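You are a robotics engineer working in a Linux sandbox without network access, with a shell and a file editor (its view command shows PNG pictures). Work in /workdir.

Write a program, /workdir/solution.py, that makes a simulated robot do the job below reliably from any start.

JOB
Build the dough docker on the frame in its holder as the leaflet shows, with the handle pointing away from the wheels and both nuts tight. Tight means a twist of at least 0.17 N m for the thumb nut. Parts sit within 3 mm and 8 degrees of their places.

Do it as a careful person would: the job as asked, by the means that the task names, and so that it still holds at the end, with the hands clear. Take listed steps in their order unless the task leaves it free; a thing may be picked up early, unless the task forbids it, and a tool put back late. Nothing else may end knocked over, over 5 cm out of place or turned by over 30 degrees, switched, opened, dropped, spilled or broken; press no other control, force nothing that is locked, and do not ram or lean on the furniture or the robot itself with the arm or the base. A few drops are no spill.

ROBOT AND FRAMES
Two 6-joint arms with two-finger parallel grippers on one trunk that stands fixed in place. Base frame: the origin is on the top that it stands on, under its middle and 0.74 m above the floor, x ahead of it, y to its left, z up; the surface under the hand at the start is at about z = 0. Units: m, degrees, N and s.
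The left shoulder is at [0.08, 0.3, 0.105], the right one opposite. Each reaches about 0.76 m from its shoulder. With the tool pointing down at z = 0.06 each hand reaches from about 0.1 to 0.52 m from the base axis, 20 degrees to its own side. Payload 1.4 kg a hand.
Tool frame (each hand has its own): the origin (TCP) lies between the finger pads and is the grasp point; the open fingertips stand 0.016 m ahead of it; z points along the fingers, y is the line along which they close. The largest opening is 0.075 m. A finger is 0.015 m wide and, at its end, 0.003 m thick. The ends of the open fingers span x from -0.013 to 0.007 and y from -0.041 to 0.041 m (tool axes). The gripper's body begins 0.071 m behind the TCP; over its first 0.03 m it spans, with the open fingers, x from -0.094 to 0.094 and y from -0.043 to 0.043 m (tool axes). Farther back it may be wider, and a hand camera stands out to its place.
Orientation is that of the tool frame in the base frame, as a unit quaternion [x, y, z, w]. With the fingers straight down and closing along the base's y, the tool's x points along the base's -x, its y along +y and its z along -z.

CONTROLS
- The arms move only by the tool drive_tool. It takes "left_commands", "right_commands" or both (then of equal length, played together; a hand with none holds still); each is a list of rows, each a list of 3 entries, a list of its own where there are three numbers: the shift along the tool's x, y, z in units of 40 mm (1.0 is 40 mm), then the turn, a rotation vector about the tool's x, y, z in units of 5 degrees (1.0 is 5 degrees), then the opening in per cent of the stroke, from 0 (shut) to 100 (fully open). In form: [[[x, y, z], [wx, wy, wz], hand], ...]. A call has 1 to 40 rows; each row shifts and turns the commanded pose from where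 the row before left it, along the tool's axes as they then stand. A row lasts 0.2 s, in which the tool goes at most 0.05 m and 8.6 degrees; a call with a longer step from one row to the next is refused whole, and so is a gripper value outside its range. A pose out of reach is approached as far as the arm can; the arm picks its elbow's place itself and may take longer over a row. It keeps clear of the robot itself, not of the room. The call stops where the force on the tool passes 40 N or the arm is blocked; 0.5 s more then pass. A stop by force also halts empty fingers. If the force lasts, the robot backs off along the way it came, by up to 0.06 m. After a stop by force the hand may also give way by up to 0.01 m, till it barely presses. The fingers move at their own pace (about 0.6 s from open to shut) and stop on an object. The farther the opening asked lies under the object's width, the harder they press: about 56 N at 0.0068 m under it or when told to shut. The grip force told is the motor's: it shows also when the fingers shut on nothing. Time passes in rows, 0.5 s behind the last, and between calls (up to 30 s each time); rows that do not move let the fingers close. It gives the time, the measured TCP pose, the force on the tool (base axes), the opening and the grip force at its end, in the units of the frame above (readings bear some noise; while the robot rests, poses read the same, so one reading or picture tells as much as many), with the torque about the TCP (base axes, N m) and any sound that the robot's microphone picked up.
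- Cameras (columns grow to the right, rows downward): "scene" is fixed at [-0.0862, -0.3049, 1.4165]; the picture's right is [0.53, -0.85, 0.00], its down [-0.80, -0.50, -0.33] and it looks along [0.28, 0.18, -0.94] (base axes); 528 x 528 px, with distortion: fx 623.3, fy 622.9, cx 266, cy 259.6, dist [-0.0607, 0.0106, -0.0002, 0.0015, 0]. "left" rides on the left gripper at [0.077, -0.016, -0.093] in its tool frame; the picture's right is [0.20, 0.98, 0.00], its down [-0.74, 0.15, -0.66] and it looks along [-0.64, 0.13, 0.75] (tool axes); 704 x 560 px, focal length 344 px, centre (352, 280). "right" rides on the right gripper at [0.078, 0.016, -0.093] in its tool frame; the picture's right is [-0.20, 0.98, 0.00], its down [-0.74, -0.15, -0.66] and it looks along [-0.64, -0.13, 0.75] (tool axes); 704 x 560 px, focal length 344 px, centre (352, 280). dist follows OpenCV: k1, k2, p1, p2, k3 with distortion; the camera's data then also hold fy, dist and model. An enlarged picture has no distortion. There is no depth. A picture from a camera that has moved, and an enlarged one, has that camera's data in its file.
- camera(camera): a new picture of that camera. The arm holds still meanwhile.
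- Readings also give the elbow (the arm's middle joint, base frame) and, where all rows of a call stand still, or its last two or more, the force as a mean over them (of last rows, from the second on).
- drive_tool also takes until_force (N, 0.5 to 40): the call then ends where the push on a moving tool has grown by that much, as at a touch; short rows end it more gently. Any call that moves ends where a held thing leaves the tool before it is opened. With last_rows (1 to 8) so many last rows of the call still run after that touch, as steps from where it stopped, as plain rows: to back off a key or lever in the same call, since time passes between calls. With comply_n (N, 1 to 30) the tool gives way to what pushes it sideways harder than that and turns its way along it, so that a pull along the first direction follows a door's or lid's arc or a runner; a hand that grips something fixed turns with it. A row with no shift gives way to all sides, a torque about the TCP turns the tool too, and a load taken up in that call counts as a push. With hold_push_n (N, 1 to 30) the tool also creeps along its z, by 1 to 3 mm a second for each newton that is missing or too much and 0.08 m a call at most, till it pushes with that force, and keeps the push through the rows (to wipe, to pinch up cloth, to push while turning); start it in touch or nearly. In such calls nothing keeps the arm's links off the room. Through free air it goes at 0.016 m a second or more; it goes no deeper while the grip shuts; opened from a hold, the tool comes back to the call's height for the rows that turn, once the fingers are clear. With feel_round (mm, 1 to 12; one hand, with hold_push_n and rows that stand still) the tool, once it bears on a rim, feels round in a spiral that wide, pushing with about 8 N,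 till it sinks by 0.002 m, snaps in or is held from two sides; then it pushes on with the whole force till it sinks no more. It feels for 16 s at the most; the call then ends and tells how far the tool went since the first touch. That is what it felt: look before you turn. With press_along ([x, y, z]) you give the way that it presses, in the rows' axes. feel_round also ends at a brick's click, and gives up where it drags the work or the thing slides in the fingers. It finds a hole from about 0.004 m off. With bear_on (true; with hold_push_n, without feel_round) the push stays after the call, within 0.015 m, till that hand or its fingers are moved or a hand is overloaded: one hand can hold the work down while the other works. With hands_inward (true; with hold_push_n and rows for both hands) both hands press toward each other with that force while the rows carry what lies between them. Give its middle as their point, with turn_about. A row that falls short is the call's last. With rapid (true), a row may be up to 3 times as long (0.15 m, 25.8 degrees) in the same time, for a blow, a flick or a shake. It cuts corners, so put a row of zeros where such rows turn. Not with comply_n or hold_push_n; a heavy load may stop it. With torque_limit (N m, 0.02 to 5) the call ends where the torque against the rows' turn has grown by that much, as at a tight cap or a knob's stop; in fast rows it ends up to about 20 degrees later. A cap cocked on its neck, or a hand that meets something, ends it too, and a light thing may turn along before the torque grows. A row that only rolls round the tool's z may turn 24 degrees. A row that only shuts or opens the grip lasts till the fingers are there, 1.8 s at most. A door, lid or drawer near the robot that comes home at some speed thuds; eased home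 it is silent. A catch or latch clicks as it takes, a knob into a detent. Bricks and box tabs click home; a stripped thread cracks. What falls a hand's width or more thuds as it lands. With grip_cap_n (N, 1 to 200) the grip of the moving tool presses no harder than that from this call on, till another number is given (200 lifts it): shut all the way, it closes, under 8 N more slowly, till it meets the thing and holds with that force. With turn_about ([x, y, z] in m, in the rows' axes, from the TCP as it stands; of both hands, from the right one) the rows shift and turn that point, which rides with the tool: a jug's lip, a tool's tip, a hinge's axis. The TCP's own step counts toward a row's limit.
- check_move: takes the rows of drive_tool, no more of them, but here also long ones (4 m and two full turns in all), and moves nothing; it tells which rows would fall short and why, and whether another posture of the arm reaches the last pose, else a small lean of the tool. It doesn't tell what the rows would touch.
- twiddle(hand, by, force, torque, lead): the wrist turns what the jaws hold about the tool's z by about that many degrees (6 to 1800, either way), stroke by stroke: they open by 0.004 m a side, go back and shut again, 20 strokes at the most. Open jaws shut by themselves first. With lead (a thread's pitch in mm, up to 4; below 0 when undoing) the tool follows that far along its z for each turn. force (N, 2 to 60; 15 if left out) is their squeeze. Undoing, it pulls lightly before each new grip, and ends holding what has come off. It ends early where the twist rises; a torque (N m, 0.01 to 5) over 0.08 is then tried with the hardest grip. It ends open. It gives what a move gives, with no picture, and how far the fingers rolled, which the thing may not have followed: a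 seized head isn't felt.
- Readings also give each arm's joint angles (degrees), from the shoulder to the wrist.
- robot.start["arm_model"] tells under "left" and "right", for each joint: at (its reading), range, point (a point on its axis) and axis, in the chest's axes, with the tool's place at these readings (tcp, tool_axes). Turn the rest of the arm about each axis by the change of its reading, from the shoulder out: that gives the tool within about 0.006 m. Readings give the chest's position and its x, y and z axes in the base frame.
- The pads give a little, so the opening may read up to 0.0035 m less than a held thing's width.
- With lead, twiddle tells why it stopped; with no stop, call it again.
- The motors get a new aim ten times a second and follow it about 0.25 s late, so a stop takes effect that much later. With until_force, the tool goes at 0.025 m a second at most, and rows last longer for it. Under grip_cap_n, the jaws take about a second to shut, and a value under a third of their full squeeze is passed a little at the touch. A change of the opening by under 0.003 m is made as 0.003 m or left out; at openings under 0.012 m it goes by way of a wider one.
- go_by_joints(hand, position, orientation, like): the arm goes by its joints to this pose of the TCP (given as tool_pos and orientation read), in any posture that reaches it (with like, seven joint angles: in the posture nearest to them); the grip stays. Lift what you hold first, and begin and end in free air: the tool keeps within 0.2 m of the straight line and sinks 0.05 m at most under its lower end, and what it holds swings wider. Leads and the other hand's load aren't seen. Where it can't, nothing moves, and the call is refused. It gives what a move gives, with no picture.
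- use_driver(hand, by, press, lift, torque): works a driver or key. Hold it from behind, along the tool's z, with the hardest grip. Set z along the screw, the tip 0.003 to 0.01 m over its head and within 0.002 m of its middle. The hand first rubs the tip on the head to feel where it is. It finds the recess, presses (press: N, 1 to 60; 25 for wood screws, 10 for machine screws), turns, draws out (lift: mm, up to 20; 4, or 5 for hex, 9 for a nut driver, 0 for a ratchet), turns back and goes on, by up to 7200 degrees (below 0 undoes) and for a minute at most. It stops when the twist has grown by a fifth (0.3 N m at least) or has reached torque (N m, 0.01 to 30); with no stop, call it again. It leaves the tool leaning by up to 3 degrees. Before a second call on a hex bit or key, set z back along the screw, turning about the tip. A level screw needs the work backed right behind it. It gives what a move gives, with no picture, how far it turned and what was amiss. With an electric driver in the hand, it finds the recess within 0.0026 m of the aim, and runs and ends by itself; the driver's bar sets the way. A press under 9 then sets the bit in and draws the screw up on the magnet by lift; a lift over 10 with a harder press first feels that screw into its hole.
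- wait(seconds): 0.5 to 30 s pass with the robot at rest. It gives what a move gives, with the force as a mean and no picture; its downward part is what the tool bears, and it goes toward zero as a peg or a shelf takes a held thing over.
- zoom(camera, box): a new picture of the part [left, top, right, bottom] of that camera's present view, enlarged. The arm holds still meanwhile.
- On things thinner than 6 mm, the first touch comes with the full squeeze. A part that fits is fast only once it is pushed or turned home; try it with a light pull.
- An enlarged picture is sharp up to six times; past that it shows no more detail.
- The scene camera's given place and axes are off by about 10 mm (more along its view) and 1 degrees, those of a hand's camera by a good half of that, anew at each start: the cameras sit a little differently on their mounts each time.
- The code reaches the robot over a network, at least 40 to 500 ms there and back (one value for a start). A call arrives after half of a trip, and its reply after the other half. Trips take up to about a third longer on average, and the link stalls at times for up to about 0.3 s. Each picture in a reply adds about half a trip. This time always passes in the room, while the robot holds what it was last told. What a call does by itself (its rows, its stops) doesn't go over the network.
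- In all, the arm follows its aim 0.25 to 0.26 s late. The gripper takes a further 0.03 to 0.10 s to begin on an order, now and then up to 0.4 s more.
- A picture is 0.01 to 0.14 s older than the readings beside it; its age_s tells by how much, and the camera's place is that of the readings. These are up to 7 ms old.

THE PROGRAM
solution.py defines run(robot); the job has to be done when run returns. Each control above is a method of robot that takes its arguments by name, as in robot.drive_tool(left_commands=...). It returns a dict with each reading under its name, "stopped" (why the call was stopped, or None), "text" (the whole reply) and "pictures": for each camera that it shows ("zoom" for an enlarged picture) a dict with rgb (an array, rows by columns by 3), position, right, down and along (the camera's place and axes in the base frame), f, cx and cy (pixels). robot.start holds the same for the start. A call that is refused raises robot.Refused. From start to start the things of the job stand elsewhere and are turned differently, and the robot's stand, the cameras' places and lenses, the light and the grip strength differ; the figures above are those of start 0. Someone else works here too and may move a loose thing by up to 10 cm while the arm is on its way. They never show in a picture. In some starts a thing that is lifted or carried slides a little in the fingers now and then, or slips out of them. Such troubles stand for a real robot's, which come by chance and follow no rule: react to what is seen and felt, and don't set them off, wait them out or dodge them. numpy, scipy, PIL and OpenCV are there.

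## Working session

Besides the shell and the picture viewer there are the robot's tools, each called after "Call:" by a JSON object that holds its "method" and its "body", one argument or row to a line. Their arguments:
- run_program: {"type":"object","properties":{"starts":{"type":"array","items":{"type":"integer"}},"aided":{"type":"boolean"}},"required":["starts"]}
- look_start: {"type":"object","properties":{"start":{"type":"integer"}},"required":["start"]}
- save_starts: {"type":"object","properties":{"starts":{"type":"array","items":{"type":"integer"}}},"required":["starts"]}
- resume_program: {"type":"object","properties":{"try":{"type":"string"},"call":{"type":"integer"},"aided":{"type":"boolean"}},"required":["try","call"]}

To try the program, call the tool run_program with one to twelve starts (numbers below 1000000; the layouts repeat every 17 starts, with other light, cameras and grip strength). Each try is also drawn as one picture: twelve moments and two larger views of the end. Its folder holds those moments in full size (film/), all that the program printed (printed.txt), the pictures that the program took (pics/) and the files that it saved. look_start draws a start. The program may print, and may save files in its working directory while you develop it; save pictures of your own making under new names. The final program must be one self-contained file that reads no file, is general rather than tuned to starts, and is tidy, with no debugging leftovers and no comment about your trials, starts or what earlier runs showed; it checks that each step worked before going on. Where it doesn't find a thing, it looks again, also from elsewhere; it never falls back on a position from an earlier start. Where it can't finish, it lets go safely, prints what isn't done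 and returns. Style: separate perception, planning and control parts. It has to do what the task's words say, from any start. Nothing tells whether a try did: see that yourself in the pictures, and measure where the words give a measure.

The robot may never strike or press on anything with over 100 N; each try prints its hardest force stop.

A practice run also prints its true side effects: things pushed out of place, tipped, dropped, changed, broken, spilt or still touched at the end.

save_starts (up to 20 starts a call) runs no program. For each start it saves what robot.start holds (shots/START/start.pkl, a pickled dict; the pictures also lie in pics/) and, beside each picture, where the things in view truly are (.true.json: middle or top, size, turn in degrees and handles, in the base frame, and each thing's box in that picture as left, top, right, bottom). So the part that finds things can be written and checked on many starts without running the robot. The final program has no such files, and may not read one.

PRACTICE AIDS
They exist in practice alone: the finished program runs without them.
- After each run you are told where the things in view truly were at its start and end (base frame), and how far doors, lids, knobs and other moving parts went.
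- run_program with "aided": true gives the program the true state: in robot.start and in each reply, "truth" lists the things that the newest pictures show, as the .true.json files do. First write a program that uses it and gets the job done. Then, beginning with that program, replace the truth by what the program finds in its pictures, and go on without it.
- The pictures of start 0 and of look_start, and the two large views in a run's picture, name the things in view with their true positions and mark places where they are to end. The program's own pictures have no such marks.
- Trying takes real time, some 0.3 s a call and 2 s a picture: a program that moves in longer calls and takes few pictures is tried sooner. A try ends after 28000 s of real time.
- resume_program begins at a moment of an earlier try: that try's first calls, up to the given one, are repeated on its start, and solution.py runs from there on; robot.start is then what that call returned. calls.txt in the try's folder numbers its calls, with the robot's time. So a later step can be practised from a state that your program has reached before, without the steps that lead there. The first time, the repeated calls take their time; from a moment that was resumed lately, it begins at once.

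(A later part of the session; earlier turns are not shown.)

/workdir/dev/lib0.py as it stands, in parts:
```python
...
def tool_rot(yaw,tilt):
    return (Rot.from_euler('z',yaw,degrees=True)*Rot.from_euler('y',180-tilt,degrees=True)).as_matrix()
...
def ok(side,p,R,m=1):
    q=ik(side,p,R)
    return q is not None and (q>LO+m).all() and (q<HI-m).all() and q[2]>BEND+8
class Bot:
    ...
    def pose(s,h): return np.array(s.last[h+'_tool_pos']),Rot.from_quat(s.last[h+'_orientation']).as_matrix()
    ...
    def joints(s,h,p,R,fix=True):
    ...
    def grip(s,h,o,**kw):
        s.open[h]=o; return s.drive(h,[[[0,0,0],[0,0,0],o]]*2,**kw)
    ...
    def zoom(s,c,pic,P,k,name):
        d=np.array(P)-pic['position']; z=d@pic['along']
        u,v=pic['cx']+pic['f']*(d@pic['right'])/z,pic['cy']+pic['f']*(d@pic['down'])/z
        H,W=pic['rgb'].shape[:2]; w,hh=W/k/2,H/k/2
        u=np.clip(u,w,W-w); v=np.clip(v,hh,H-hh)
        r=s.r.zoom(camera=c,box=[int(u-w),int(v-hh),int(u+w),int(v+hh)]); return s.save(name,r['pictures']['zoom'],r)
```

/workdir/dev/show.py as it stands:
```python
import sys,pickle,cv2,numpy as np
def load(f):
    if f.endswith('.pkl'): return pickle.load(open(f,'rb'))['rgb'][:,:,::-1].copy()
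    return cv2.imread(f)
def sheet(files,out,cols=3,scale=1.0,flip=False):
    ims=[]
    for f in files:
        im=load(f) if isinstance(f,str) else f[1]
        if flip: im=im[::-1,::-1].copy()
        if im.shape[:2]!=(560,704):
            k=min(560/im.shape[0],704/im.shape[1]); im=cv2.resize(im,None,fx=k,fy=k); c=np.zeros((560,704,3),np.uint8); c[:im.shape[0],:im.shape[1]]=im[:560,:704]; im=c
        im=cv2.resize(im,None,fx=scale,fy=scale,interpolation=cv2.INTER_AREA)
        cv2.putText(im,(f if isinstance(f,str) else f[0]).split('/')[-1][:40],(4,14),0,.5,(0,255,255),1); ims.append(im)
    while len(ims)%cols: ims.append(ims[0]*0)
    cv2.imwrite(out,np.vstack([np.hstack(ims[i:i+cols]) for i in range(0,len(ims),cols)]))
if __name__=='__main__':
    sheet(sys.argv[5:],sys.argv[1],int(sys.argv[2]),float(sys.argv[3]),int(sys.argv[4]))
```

View /tmp/a.png

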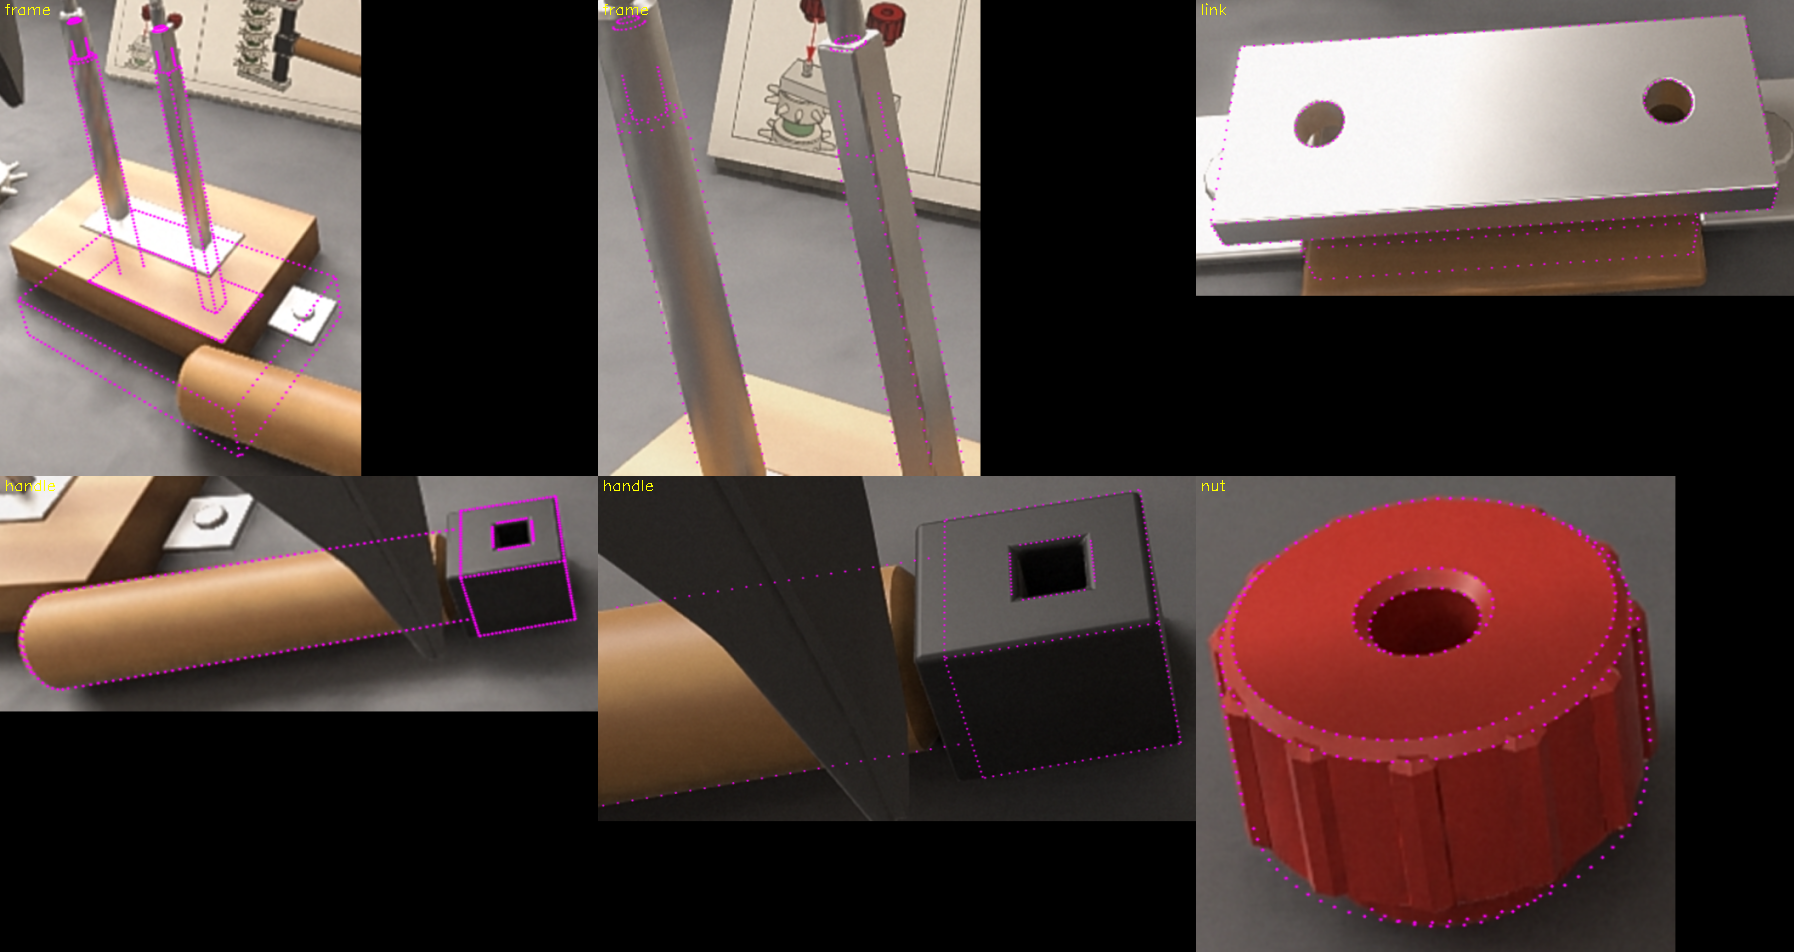

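```bash
cd /workdir/dev && cat > exp2.py <<'EOF'
import json, cv2
def run(robot):
    sys.stdout=open('log.txt','w',buffering=1)
    b=Bot(robot)
    allt={}
    def snap(h,name,P=None,k=3):
        r=robot.camera(camera=h); p=dict(r['pictures'][h])
        for t in r['truth']: allt[(t['name'],tuple(t['centre']))]=t
        def dump(p,name):
            p=dict(p); p['readings']={k:v for k,v in b.last.items() if k not in('pictures','text','truth')}; p['truth']=r['truth']; p['hand']=h
            pickle.dump(p,open(name+'.pkl','wb'))
        dump(p,name)
        if P is not None:
            d=np.array(P)-p['position']; z=d@p['along']
            u,v=p['cx']+p['f']*(d@p['right'])/z,p['cy']+p['f']*(d@p['down'])/z
            w,hh=704/k/2,560/k/2; u=np.clip(u,w,704-w); v=np.clip(v,hh,560-hh)
            dump(robot.zoom(camera=h,box=[int(u-w),int(v-hh),int(u+w),int(v+hh)])['pictures']['zoom'],name+'_z')
    def go(h,p,yaw,tilt):
        R=tool_rot(yaw,tilt)
        if not ok(h,p,R,3): print('skip',h,p,yaw,tilt); return False
        b.joints(h,p,R,fix=False); return True
    for h,s in (('left',1),('right',-1)):
        b.grip(h,100); snap(h,h+'_open',b.pose(h)[0],2.4)
        b.grip(h,40); snap(h,h+'_half',b.pose(h)[0],2.4)
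        b.grip(h,0); snap(h,h+'_shut',b.pose(h)[0],2.4)
        for i,(x,y,z,yaw,tilt) in enumerate([(.40,.33,.17,3,20),(.30,.33,.17,5,5),(.24,.48,.15,-55,0),(.27,.30,.15,-95,0),(.27,.15,.17,-35,5),(.17,.12,.15,-65,0)]):
            if go(h,[x,y*s,z],yaw*s,tilt): snap(h,f'{h}_s{i}')
        go(h,[.25,.40*s,.22],25*s,30)
    F=[t for t in allt.values() if t['name']=='docker frame'][0]; c=np.array(F['centre'])
    for h,s in (('left',1),('right',-1)):
        az=np.degrees(np.arctan2(c[1]-.3*s,c[0]-.06)); u=np.array([np.cos(np.radians(az)),np.sin(np.radians(az)),0])
        go(h,np.array([.06,.3*s,.23])+u*.27,az,30)
        b.grip(h,40)
        for i,(back,z,dy,tilt) in enumerate([(.12,.19,0,20),(.07,.195,0,35),(0.02,.195,0,42),(0.02,.195,45,45),(0.02,.195,-45,45),(0.04,.2,0,55)]):
            p=c-u*back; p[2]=z
            if go(h,p,az+dy,tilt): snap(h,f'{h}_f{i}',c+[0,0,.03],2)
        go(h,np.array([.06,.3*s,.23])+u*.27,az,30)
        b.grip(h,100)
        go(h,[.33,.36*s,.2],10*s,30)
        for i,(x,y,z,yaw,tilt) in enumerate([(.33,.40,.09,-40,30),(.50,.42,.09,-25,38),(.36,.3,.09,45,35)]):
            if go(h,[x,y*s,z],yaw*s,tilt): snap(h,f'{h}_t{i}')
        go(h,[.25,.40*s,.22],25*s,30)
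    json.dump(list(allt.values()),open('truth.json','w'))
EOF
cat lib0.py exp2.py > ../solution.py
```

```text
(no output)
```

Call:
{"method": "run_program", "body": {
  "starts": [0,2,5,7,9,11,13,14,15,16],
  "aided": true
}}

```text
start 0: the program ran to its end; ended at 96 s after 104 calls; force stops 0; side effects: none; picture: runs/007_start0/film.png
truly, at the start (base frame, m): docker wheel middle [0.524, -0.135, 0.007], turned 58.0 degrees; spacer ring middle [0.41, 0.391, 0.005], turned -180.0 degrees; docker wheel middle [0.266, 0.417, 0.007], turned 150.0 degrees; spacer ring middle [0.305, 0.243, 0.005], turned 13.0 degrees; docker wheel middle [0.233, 0.193, 0.007], turned 3.0 degrees; spacer ring middle [0.366, 0.233, 0.005], turned -22.0 degrees; docker wheel middle [0.312, 0.147, 0.007], turned -101.0 degrees; spacer ring middle [0.312, 0.311, 0.005], turned 64.0 degrees; docker wheel middle [0.445, 0.131, 0.007], turned -150.0 degrees; long sleeve middle [0.366, -0.412, 0.021], turned -48.0 degrees; long sleeve middle [0.593, -0.406, 0.021], turned -81.0 degrees; docker handle middle [0.405, -0.136, 0.013], turned 98.0 degrees; top link middle [0.345, -0.22, 0.016], turned -90.0 degrees; thumb nut middle [0.501, -0.296, 0.009], turned 165.0 degrees; thumb nut middle [0.287, -0.088, 0.009], turned 102.0 degrees; docker frame middle [0.45, -0.01, 0.081], turned -90.0 degrees
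truly, at the end (base frame, m): docker wheel middle [0.524, -0.135, 0.007], turned 58.0 degrees; spacer ring middle [0.41, 0.391, 0.005], turned -180.0 degrees; docker wheel middle [0.266, 0.417, 0.007], turned 150.0 degrees; spacer ring middle [0.305, 0.243, 0.005], turned 13.0 degrees; docker wheel middle [0.233, 0.193, 0.007], turned 3.0 degrees; spacer ring middle [0.366, 0.233, 0.005], turned -22.0 degrees; docker wheel middle [0.312, 0.147, 0.007], turned -101.0 degrees; spacer ring middle [0.312, 0.311, 0.005], turned 64.0 degrees; docker wheel middle [0.445, 0.131, 0.007], turned -150.0 degrees; long sleeve middle [0.366, -0.412, 0.021], turned -48.0 degrees; long sleeve middle [0.593, -0.406, 0.021], turned -81.0 degrees; docker handle middle [0.405, -0.136, 0.013], turned 98.0 degrees; top link middle [0.345, -0.22, 0.016], turned -90.0 degrees; thumb nut middle [0.501, -0.296, 0.009], turned 165.0 degrees; thumb nut middle [0.287, -0.088, 0.009], turned 102.0 degrees

start 2: the program ran to its end; ended at 108 s after 104 calls; force stops 0; side effects: none; picture: runs/007_start2/film.png
truly, at the start (base frame, m): docker wheel middle [0.209, 0.034, 0.007], turned -1.0 degrees; spacer ring middle [0.138, 0.292, 0.005], turned -110.0 degrees; docker wheel middle [0.48, 0.365, 0.007], turned -99.0 degrees; spacer ring middle [0.398, 0.061, 0.005], turned 18.0 degrees; docker wheel middle [0.348, 0.356, 0.007], turned 142.0 degrees; spacer ring middle [0.211, 0.278, 0.005], turned 140.0 degrees; docker wheel middle [0.338, 0.129, 0.007], turned -152.0 degrees; spacer ring middle [0.292, -0.027, 0.005], turned 66.0 degrees; docker wheel middle [0.128, 0.101, 0.007], turned -113.0 degrees; long sleeve middle [0.454, 0.063, 0.021], turned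 -34.0 degrees; docker handle middle [0.191, -0.117, 0.013], turned -165.0 degrees; top link middle [0.297, -0.265, 0.016], turned -88.0 degrees; thumb nut middle [0.423, -0.342, 0.009], turned 23.0 degrees; thumb nut middle [0.427, -0.183, 0.009], turned 138.0 degrees; docker frame middle [0.4, -0.06, 0.081], turned -90.0 degrees; leaflet middle [0.637, -0.056, 0.133], turned -89.0 degrees
truly, at the end (base frame, m): spacer ring middle [0.138, 0.292, 0.005], turned -110.0 degrees; docker wheel middle [0.48, 0.365, 0.007], turned -99.0 degrees; spacer ring middle [0.398, 0.061, 0.005], turned 18.0 degrees; docker wheel middle [0.348, 0.356, 0.007], turned 142.0 degrees; spacer ring middle [0.211, 0.278, 0.005], turned 140.0 degrees; docker wheel middle [0.338, 0.129, 0.007], turned -152.0 degrees; docker wheel middle [0.128, 0.101, 0.007], turned -113.0 degrees; long sleeve middle [0.454, 0.063, 0.021], turned -34.0 degrees; long sleeve middle [0.458, -0.013, 0.021], turned -161.0 degrees; docker handle middle [0.191, -0.117, 0.013], turned -165.0 degrees; thumb nut middle [0.423, -0.342, 0.009], turned 23.0 degrees; thumb nut middle [0.427, -0.183, 0.009], turned 138.0 degrees; docker frame middle [0.4, -0.06, 0.081], turned -90.0 degrees

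start 5: the program ran to its end; ended at 92 s after 104 calls; force stops 0; side effects: none; picture: runs/007_start5/film.png
truly, at the start (base frame, m): docker wheel middle [0.326, 0.272, 0.007], turned 77.0 degrees; spacer ring middle [0.427, 0.12, 0.005], turned 160.0 degrees; docker wheel middle [0.434, 0.492, 0.007], turned 41.0 degrees; spacer ring middle [0.33, 0.177, 0.005], turned 118.0 degrees; docker wheel middle [0.194, 0.418, 0.007], turned 172.0 degrees; spacer ring middle [0.643, 0.263, 0.005], turned 160.0 degrees; docker wheel middle [0.457, 0.224, 0.007], turned -115.0 degrees; spacer ring middle [0.385, 0.215, 0.005], turned -91.0 degrees; docker wheel middle [0.633, 0.367, 0.007], turned 120.0 degrees; long sleeve middle [0.11, -0.19, 0.021], turned -117.0 degrees; long sleeve middle [0.395, -0.045, 0.021], turned 175.0 degrees; docker handle middle [0.435, -0.27, 0.013], turned 102.0 degrees; top link middle [0.343, -0.214, 0.016], turned -90.0 degrees; thumb nut middle [0.522, -0.191, 0.009], turned 60.0 degrees; thumb nut middle [0.424, -0.426, 0.009], turned 23.0 degrees; docker frame middle [0.45, -0.01, 0.081], turned -90.0 degrees
truly, at the end (base frame, m): docker wheel middle [0.326, 0.272, 0.007], turned 77.0 degrees; spacer ring middle [0.427, 0.12, 0.005], turned 160.0 degrees; docker wheel middle [0.434, 0.492, 0.007], turned 41.0 degrees; spacer ring middle [0.33, 0.177, 0.005], turned 118.0 degrees; docker wheel middle [0.194, 0.418, 0.007], turned 172.0 degrees; spacer ring middle [0.643, 0.263, 0.005], turned 160.0 degrees; docker wheel middle [0.457, 0.224, 0.007], turned -115.0 degrees; spacer ring middle [0.385, 0.215, 0.005], turned -91.0 degrees; docker wheel middle [0.633, 0.367, 0.007], turned 120.0 degrees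; long sleeve middle [0.11, -0.19, 0.021], turned -117.0 degrees; long sleeve middle [0.395, -0.045, 0.021], turned 175.0 degrees; docker handle middle [0.435, -0.27, 0.013], turned 102.0 degrees; top link middle [0.343, -0.214, 0.016], turned -90.0 degrees; thumb nut middle [0.522, -0.191, 0.009], turned 60.0 degrees; thumb nut middle [0.424, -0.426, 0.009], turned 23.0 degrees

start 7: the program ran to its end; ended at 107 s after 104 calls; force stops 0; side effects: none; picture: runs/007_start7/film.png
truly, at the start (base frame, m): docker wheel middle [0.326, -0.026, 0.007], turned -68.0 degrees; spacer ring middle [0.455, 0.113, 0.005], turned -121.0 degrees; docker wheel middle [0.303, 0.062, 0.007], turned 95.0 degrees; spacer ring middle [0.402, -0.166, 0.005], turned 108.0 degrees; docker wheel middle [0.696, 0.224, 0.007], turned 121.0 degrees; spacer ring middle [0.365, 0.243, 0.005], turned -80.0 degrees; docker wheel middle [0.478, 0.248, 0.007], turned -1.0 degrees; spacer ring middle [0.177, 0.115, 0.005], turned 168.0 degrees; docker wheel middle [0.443, 0.425, 0.007], turned 18.0 degrees; long sleeve middle [0.532, -0.004, 0.021], turned 61.0 degrees; long sleeve middle [0.362, -0.546, 0.021], turned 24.0 degrees; docker handle middle [0.2, -0.032, 0.013], turned 27.0 degrees; top link middle [0.345, -0.27, 0.016], turned -90.0 degrees; thumb nut middle [0.529, -0.282, 0.009], turned -69.0 degrees; thumb nut middle [0.266, -0.255, 0.009], turned 20.0 degrees; docker frame middle [0.45, -0.06, 0.081], turned -90.0 degrees
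truly, at the end (base frame, m): docker wheel middle [0.326, -0.026, 0.007], turned -68.0 degrees; spacer ring middle [0.455, 0.113, 0.005], turned -121.0 degrees; docker wheel middle [0.303, 0.062, 0.007], turned 95.0 degrees; spacer ring middle [0.402, -0.166, 0.005], turned 108.0 degrees; docker wheel middle [0.696, 0.224, 0.007], turned 121.0 degrees; spacer ring middle [0.365, 0.243, 0.005], turned -80.0 degrees; docker wheel middle [0.478, 0.248, 0.007], turned -1.0 degrees; spacer ring middle [0.177, 0.115, 0.005], turned 168.0 degrees; docker wheel middle [0.443, 0.425, 0.007], turned 18.0 degrees; long sleeve middle [0.532, -0.004, 0.021], turned 61.0 degrees; long sleeve middle [0.362, -0.546, 0.021], turned 24.0 degrees; docker handle middle [0.2, -0.032, 0.013], turned 27.0 degrees; top link middle [0.345, -0.27, 0.016], turned -90.0 degrees; thumb nut middle [0.529, -0.282, 0.009], turned -69.0 degrees; thumb nut middle [0.266, -0.255, 0.009], turned 20.0 degrees; docker frame middle [0.45, -0.06, 0.081], turned -90.0 degrees

start 9: the program ran to its end; ended at 112 s after 104 calls; force stops 0; side effects: none; picture: runs/007_start9/film.png
truly, at the start (base frame, m): docker wheel middle [0.516, 0.452, 0.007], turned 69.0 degrees; spacer ring middle [0.272, 0.106, 0.005], turned -57.0 degrees; docker wheel middle [0.32, 0.04, 0.007], turned -10.0 degrees; spacer ring middle [0.384, 0.265, 0.005], turned -133.0 degrees; docker wheel middle [0.309, 0.321, 0.007], turned 159.0 degrees; spacer ring middle [0.55, 0.252, 0.005], turned -92.0 degrees; spacer ring middle [0.488, 0.219, 0.005], turned 13.0 degrees; docker wheel middle [0.513, 0.322, 0.007], turned 68.0 degrees; long sleeve middle [0.525, -0.504, 0.021], turned 127.0 degrees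; long sleeve middle [0.351, -0.375, 0.021], turned 78.0 degrees; docker handle middle [0.44, -0.184, 0.013], turned -130.0 degrees; top link middle [0.346, -0.221, 0.016], turned -88.0 degrees; thumb nut middle [0.269, -0.159, 0.009], turned 123.0 degrees; thumb nut middle [0.496, -0.328, 0.009], turned 58.0 degrees; docker frame middle [0.45, -0.01, 0.081], turned -90.0 degrees; leaflet middle [0.651, -0.109, 0.133], turned -87.0 degrees
truly, at the end (base frame, m): docker wheel middle [0.516, 0.452, 0.007], turned 69.0 degrees; spacer ring middle [0.272, 0.106, 0.005], turned -57.0 degrees; docker wheel middle [0.32, 0.04, 0.007], turned -10.0 degrees; spacer ring middle [0.384, 0.265, 0.005], turned -133.0 degrees; docker wheel middle [0.309, 0.321, 0.007], turned 159.0 degrees; spacer ring middle [0.55, 0.252, 0.005], turned -92.0 degrees; docker wheel middle [0.578, 0.169, 0.007], turned -159.0 degrees; spacer ring middle [0.488, 0.219, 0.005], turned 13.0 degrees; docker wheel middle [0.513, 0.322, 0.007], turned 68.0 degrees; long sleeve middle [0.525, -0.504, 0.021], turned 127.0 degrees; long sleeve middle [0.351, -0.375, 0.021], turned 78.0 degrees; docker handle middle [0.44, -0.184, 0.013], turned -130.0 degrees; top link middle [0.346, -0.221, 0.016], turned -88.0 degrees; thumb nut middle [0.496, -0.328, 0.009], turned 58.0 degrees

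start 11: the program ran to its end; ended at 104 s after 104 calls; force stops 0; side effects: none; picture: runs/007_start11/film.png
truly, at the start (base frame, m): docker wheel middle [0.446, 0.248, 0.007], turned -86.0 degrees; spacer ring middle [0.456, -0.193, 0.005], turned 97.0 degrees; docker wheel middle [0.271, 0.233, 0.007], turned 141.0 degrees; spacer ring middle [0.419, 0.113, 0.005], turned 143.0 degrees; docker wheel middle [0.125, 0.072, 0.007], turned 54.0 degrees; spacer ring middle [0.322, -0.007, 0.005], turned -146.0 degrees; docker wheel middle [0.339, 0.162, 0.007], turned -95.0 degrees; spacer ring middle [0.229, 0.148, 0.005], turned -43.0 degrees; docker wheel middle [0.239, -0.06, 0.007], turned -112.0 degrees; long sleeve middle [0.711, -0.201, 0.021], turned -121.0 degrees; long sleeve middle [0.458, -0.295, 0.021], turned -173.0 degrees; docker handle middle [0.368, -0.101, 0.013], turned 109.0 degrees; top link middle [0.541, -0.265, 0.016], turned -45.0 degrees; thumb nut middle [0.632, -0.239, 0.009], turned 42.0 degrees; thumb nut middle [0.675, -0.426, 0.009], turned 45.0 degrees; docker frame middle [0.467, -0.042, 0.081], turned -45.0 degrees
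truly, at the end (base frame, m): docker wheel middle [0.446, 0.248, 0.007], turned -86.0 degrees; spacer ring middle [0.456, -0.193, 0.005], turned 97.0 degrees; docker wheel middle [0.271, 0.233, 0.007], turned 141.0 degrees; spacer ring middle [0.419, 0.113, 0.005], turned 143.0 degrees; docker wheel middle [0.125, 0.072, 0.007], turned 54.0 degrees; spacer ring middle [0.322, -0.007, 0.005], turned -146.0 degrees; docker wheel middle [0.339, 0.162, 0.007], turned -95.0 degrees; spacer ring middle [0.229, 0.148, 0.005], turned -43.0 degrees; docker wheel middle [0.239, -0.06, 0.007], turned -112.0 degrees; long sleeve middle [0.711, -0.201, 0.021], turned -121.0 degrees; long sleeve middle [0.508, -0.302, 0.021], turned -173.0 degrees; docker handle middle [0.368, -0.101, 0.013], turned 109.0 degrees; top link middle [0.541, -0.265, 0.016], turned -45.0 degrees; thumb nut middle [0.632, -0.239, 0.009], turned 42.0 degrees; thumb nut middle [0.675, -0.426, 0.009], turned 45.0 degrees

start 13: the program ran to its end; ended at 92 s after 104 calls; force stops 0; side effects: none; picture: runs/007_start13/film.png
truly, at the start (base frame, m): docker wheel middle [0.234, 0.101, 0.007], turned -137.0 degrees; spacer ring middle [0.504, 0.031, 0.005], turned 84.0 degrees; docker wheel middle [0.412, -0.243, 0.007], turned 112.0 degrees; spacer ring middle [0.368, 0.199, 0.005], turned -166.0 degrees; docker wheel middle [0.13, 0.039, 0.007], turned -46.0 degrees; spacer ring middle [0.132, 0.164, 0.005], turned -54.0 degrees; docker wheel middle [0.331, -0.155, 0.007], turned -152.0 degrees; spacer ring middle [0.2, 0.202, 0.005], turned -117.0 degrees; docker wheel middle [0.419, 0.12, 0.007], turned -62.0 degrees; long sleeve middle [0.353, 0.015, 0.021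], turned -25.0 degrees; long sleeve middle [0.382, -0.111, 0.021], turned 4.0 degrees; docker handle middle [0.669, -0.461, 0.013], turned -69.0 degrees; top link middle [0.534, -0.264, 0.016], turned -41.0 degrees; thumb nut middle [0.391, -0.32, 0.009], turned -55.0 degrees; thumb nut middle [0.564, -0.156, 0.009], turned -68.0 degrees; docker frame middle [0.467, -0.042, 0.081], turned -45.0 degrees
truly, at the end (base frame, m): docker wheel middle [0.234, 0.101, 0.007], turned -137.0 degrees; spacer ring middle [0.504, 0.031, 0.005], turned 84.0 degrees; docker wheel middle [0.412, -0.243, 0.007], turned 112.0 degrees; spacer ring middle [0.368, 0.199, 0.005], turned -166.0 degrees; docker wheel middle [0.13, 0.039, 0.007], turned -46.0 degrees; spacer ring middle [0.132, 0.164, 0.005], turned -54.0 degrees; docker wheel middle [0.331, -0.155, 0.007], turned -152.0 degrees; spacer ring middle [0.2, 0.202, 0.005], turned -117.0 degrees; docker wheel middle [0.419, 0.12, 0.007], turned -62.0 degrees; long sleeve middle [0.353, 0.015, 0.021], turned -25.0 degrees; long sleeve middle [0.382, -0.111, 0.021], turned 4.0 degrees; docker handle middle [0.669, -0.461, 0.013], turned -69.0 degrees; top link middle [0.534, -0.264, 0.016], turned -41.0 degrees; thumb nut middle [0.391, -0.32, 0.009], turned -55.0 degrees; thumb nut middle [0.564, -0.156, 0.009], turned -68.0 degrees

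start 14: the program ran to its end; ended at 114 s after 104 calls; force stops 0; side effects: none; picture: runs/007_start14/film.png
truly, at the start (base frame, m): docker wheel middle [0.479, -0.063, 0.007], turned -31.0 degrees; spacer ring middle [0.29, -0.096, 0.005], turned -83.0 degrees; docker wheel middle [0.555, 0.268, 0.007], turned 65.0 degrees; spacer ring middle [0.467, 0.174, 0.005], turned 158.0 degrees; docker wheel middle [0.22, 0.158, 0.007], turned 110.0 degrees; spacer ring middle [0.447, 0.096, 0.005], turned 27.0 degrees; docker wheel middle [0.387, 0.249, 0.007], turned -157.0 degrees; spacer ring middle [0.313, 0.116, 0.005], turned 140.0 degrees; docker wheel middle [0.355, 0.435, 0.007], turned 16.0 degrees; long sleeve middle [0.208, -0.333, 0.021], turned 113.0 degrees; docker handle middle [0.394, -0.324, 0.013], turned -134.0 degrees; top link middle [0.298, -0.278, 0.016], turned -97.0 degrees; thumb nut middle [0.267, -0.505, 0.009], turned -23.0 degrees; thumb nut middle [0.241, -0.213, 0.009], turned 67.0 degrees; leaflet middle [0.64, -0.023, 0.133], turned -91.0 degrees
truly, at the end (base frame, m): docker wheel middle [0.479, -0.063, 0.007], turned -31.0 degrees; spacer ring middle [0.29, -0.096, 0.005], turned -83.0 degrees; docker wheel middle [0.555, 0.268, 0.007], turned 65.0 degrees; spacer ring middle [0.467, 0.174, 0.005], turned 158.0 degrees; docker wheel middle [0.22, 0.158, 0.007], turned 110.0 degrees; spacer ring middle [0.447, 0.096, 0.005], turned 27.0 degrees; docker wheel middle [0.387, 0.249, 0.007], turned -157.0 degrees; spacer ring middle [0.313, 0.116, 0.005], turned 140.0 degrees; docker wheel middle [0.355, 0.435, 0.007], turned 16.0 degrees; long sleeve middle [0.208, -0.333, 0.021], turned 113.0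 degrees; docker handle middle [0.394, -0.324, 0.013], turned -134.0 degrees; top link middle [0.298, -0.278, 0.016], turned -97.0 degrees; thumb nut middle [0.267, -0.505, 0.009], turned -23.0 degrees; thumb nut middle [0.241, -0.213, 0.009], turned 67.0 degrees; docker frame middle [0.4, -0.06, 0.081], turned -90.0 degrees

start 15: the program ran to its end; ended at 138 s after 104 calls; force stops 0; side effects: none; picture: runs/007_start15/film.png
truly, at the start (base frame, m): docker wheel middle [0.513, 0.299, 0.007], turned -109.0 degrees; spacer ring middle [0.411, -0.09, 0.005], turned -76.0 degrees; docker wheel middle [0.17, 0.218, 0.007], turned 180.0 degrees; spacer ring middle [0.521, 0.233, 0.005], turned 122.0 degrees; docker wheel middle [0.23, 0.121, 0.007], turned 172.0 degrees; spacer ring middle [0.47, 0.218, 0.005], turned 34.0 degrees; docker wheel middle [0.351, 0.034, 0.007], turned 3.0 degrees; spacer ring middle [0.175, 0.398, 0.005], turned -102.0 degrees; docker wheel middle [0.327, 0.569, 0.007], turned -78.0 degrees; long sleeve middle [0.424, -0.225, 0.021], turned -98.0 degrees; long sleeve middle [0.18, -0.139, 0.021], turned -26.0 degrees; docker handle middle [0.5, -0.095, 0.013], turned 132.0 degrees; top link middle [0.345, -0.12, 0.016], turned -90.0 degrees; thumb nut middle [0.534, -0.215, 0.009], turned -71.0 degrees; thumb nut middle [0.269, -0.175, 0.009], turned -146.0 degrees; docker frame middle [0.45, 0.09, 0.081], turned -90.0 degrees
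truly, at the end (base frame, m): docker wheel middle [0.513, 0.299, 0.007], turned -109.0 degrees; spacer ring middle [0.411, -0.09, 0.005], turned -76.0 degrees; docker wheel middle [0.17, 0.218, 0.007], turned 180.0 degrees; spacer ring middle [0.521, 0.233, 0.005], turned 122.0 degrees; docker wheel middle [0.23, 0.121, 0.007], turned 172.0 degrees; spacer ring middle [0.47, 0.218, 0.005], turned 34.0 degrees; docker wheel middle [0.351, 0.034, 0.007], turned 3.0 degrees; spacer ring middle [0.175, 0.398, 0.005], turned -102.0 degrees; docker wheel middle [0.327, 0.569, 0.007], turned -78.0 degrees; long sleeve middle [0.424, -0.225, 0.021], turned -98.0 degrees; long sleeve middle [0.18, -0.139, 0.021], turned -26.0 degrees; docker handle middle [0.5, -0.095, 0.013], turned 132.0 degrees; top link middle [0.345, -0.12, 0.016], turned -90.0 degrees; thumb nut middle [0.534, -0.215, 0.009], turned -71.0 degrees; thumb nut middle [0.269, -0.175, 0.009], turned -146.0 degrees; docker frame middle [0.45, 0.09, 0.081], turned -90.0 degrees

start 16: the program ran to its end; ended at 110 s after 104 calls; force stops 0; side effects: none; picture: runs/007_start16/film.png
truly, at the start (base frame, m): docker wheel middle [0.411, 0.103, 0.007], turned -111.0 degrees; spacer ring middle [0.37, 0.463, 0.005], turned 73.0 degrees; docker wheel middle [0.291, -0.011, 0.007], turned 101.0 degrees; spacer ring middle [0.452, 0.198, 0.005], turned -149.0 degrees; docker wheel middle [0.315, 0.322, 0.007], turned 75.0 degrees; spacer ring middle [0.341, -0.093, 0.005], turned 142.0 degrees; docker wheel middle [0.355, 0.201, 0.007], turned 126.0 degrees; spacer ring middle [0.157, 0.141, 0.005], turned -34.0 degrees; docker wheel middle [0.583, 0.374, 0.007], turned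 102.0 degrees; long sleeve middle [0.417, -0.183, 0.021], turned 177.0 degrees; long sleeve middle [0.408, -0.128, 0.021], turned 20.0 degrees; docker handle middle [0.528, -0.033, 0.013], turned 88.0 degrees; top link middle [0.347, -0.213, 0.016], turned -86.0 degrees; thumb nut middle [0.198, -0.335, 0.009], turned 140.0 degrees; thumb nut middle [0.353, -0.356, 0.009], turned 162.0 degrees; docker frame middle [0.45, -0.01, 0.081], turned -90.0 degrees
truly, at the end (base frame, m): docker wheel middle [0.411, 0.103, 0.007], turned -111.0 degrees; spacer ring middle [0.37, 0.463, 0.005], turned 73.0 degrees; docker wheel middle [0.291, -0.011, 0.007], turned 101.0 degrees; spacer ring middle [0.452, 0.198, 0.005], turned -149.0 degrees; docker wheel middle [0.315, 0.322, 0.007], turned 75.0 degrees; spacer ring middle [0.341, -0.093, 0.005], turned 142.0 degrees; docker wheel middle [0.355, 0.201, 0.007], turned 126.0 degrees; spacer ring middle [0.157, 0.141, 0.005], turned -34.0 degrees; docker wheel middle [0.583, 0.374, 0.007], turned 102.0 degrees; long sleeve middle [0.417, -0.183, 0.021], turned 177.0 degrees; long sleeve middle [0.408, -0.128, 0.021], turned 20.0 degrees; docker handle middle [0.528, -0.033, 0.013], turned 88.0 degrees; top link middle [0.347, -0.213, 0.016], turned -86.0 degrees; thumb nut middle [0.198, -0.335, 0.009], turned 140.0 degrees; thumb nut middle [0.353, -0.356, 0.009], turned 162.0 degrees
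```

```bash
cd /workdir
grep -h -E "skip|STOP" runs/007*/log.txt | sort | uniq -c | head; cd runs/007_start11; python3 ../../dev/show.py /tmp/a.png 3 .85 1 left_open.pkl left_open_z.pkl left_half_z.pkl right_open.pkl right_open_z.pkl right_shut_z.pkl; python3 ../../dev/show.py /tmp/b.png 4 .6 1 left_s?.pkl right_s?.pkl
```

```text
      2 STOP stopped in row 5 (left hand): the arm was blocked (forearm on something outside); the commanded pose is now the measured one
```

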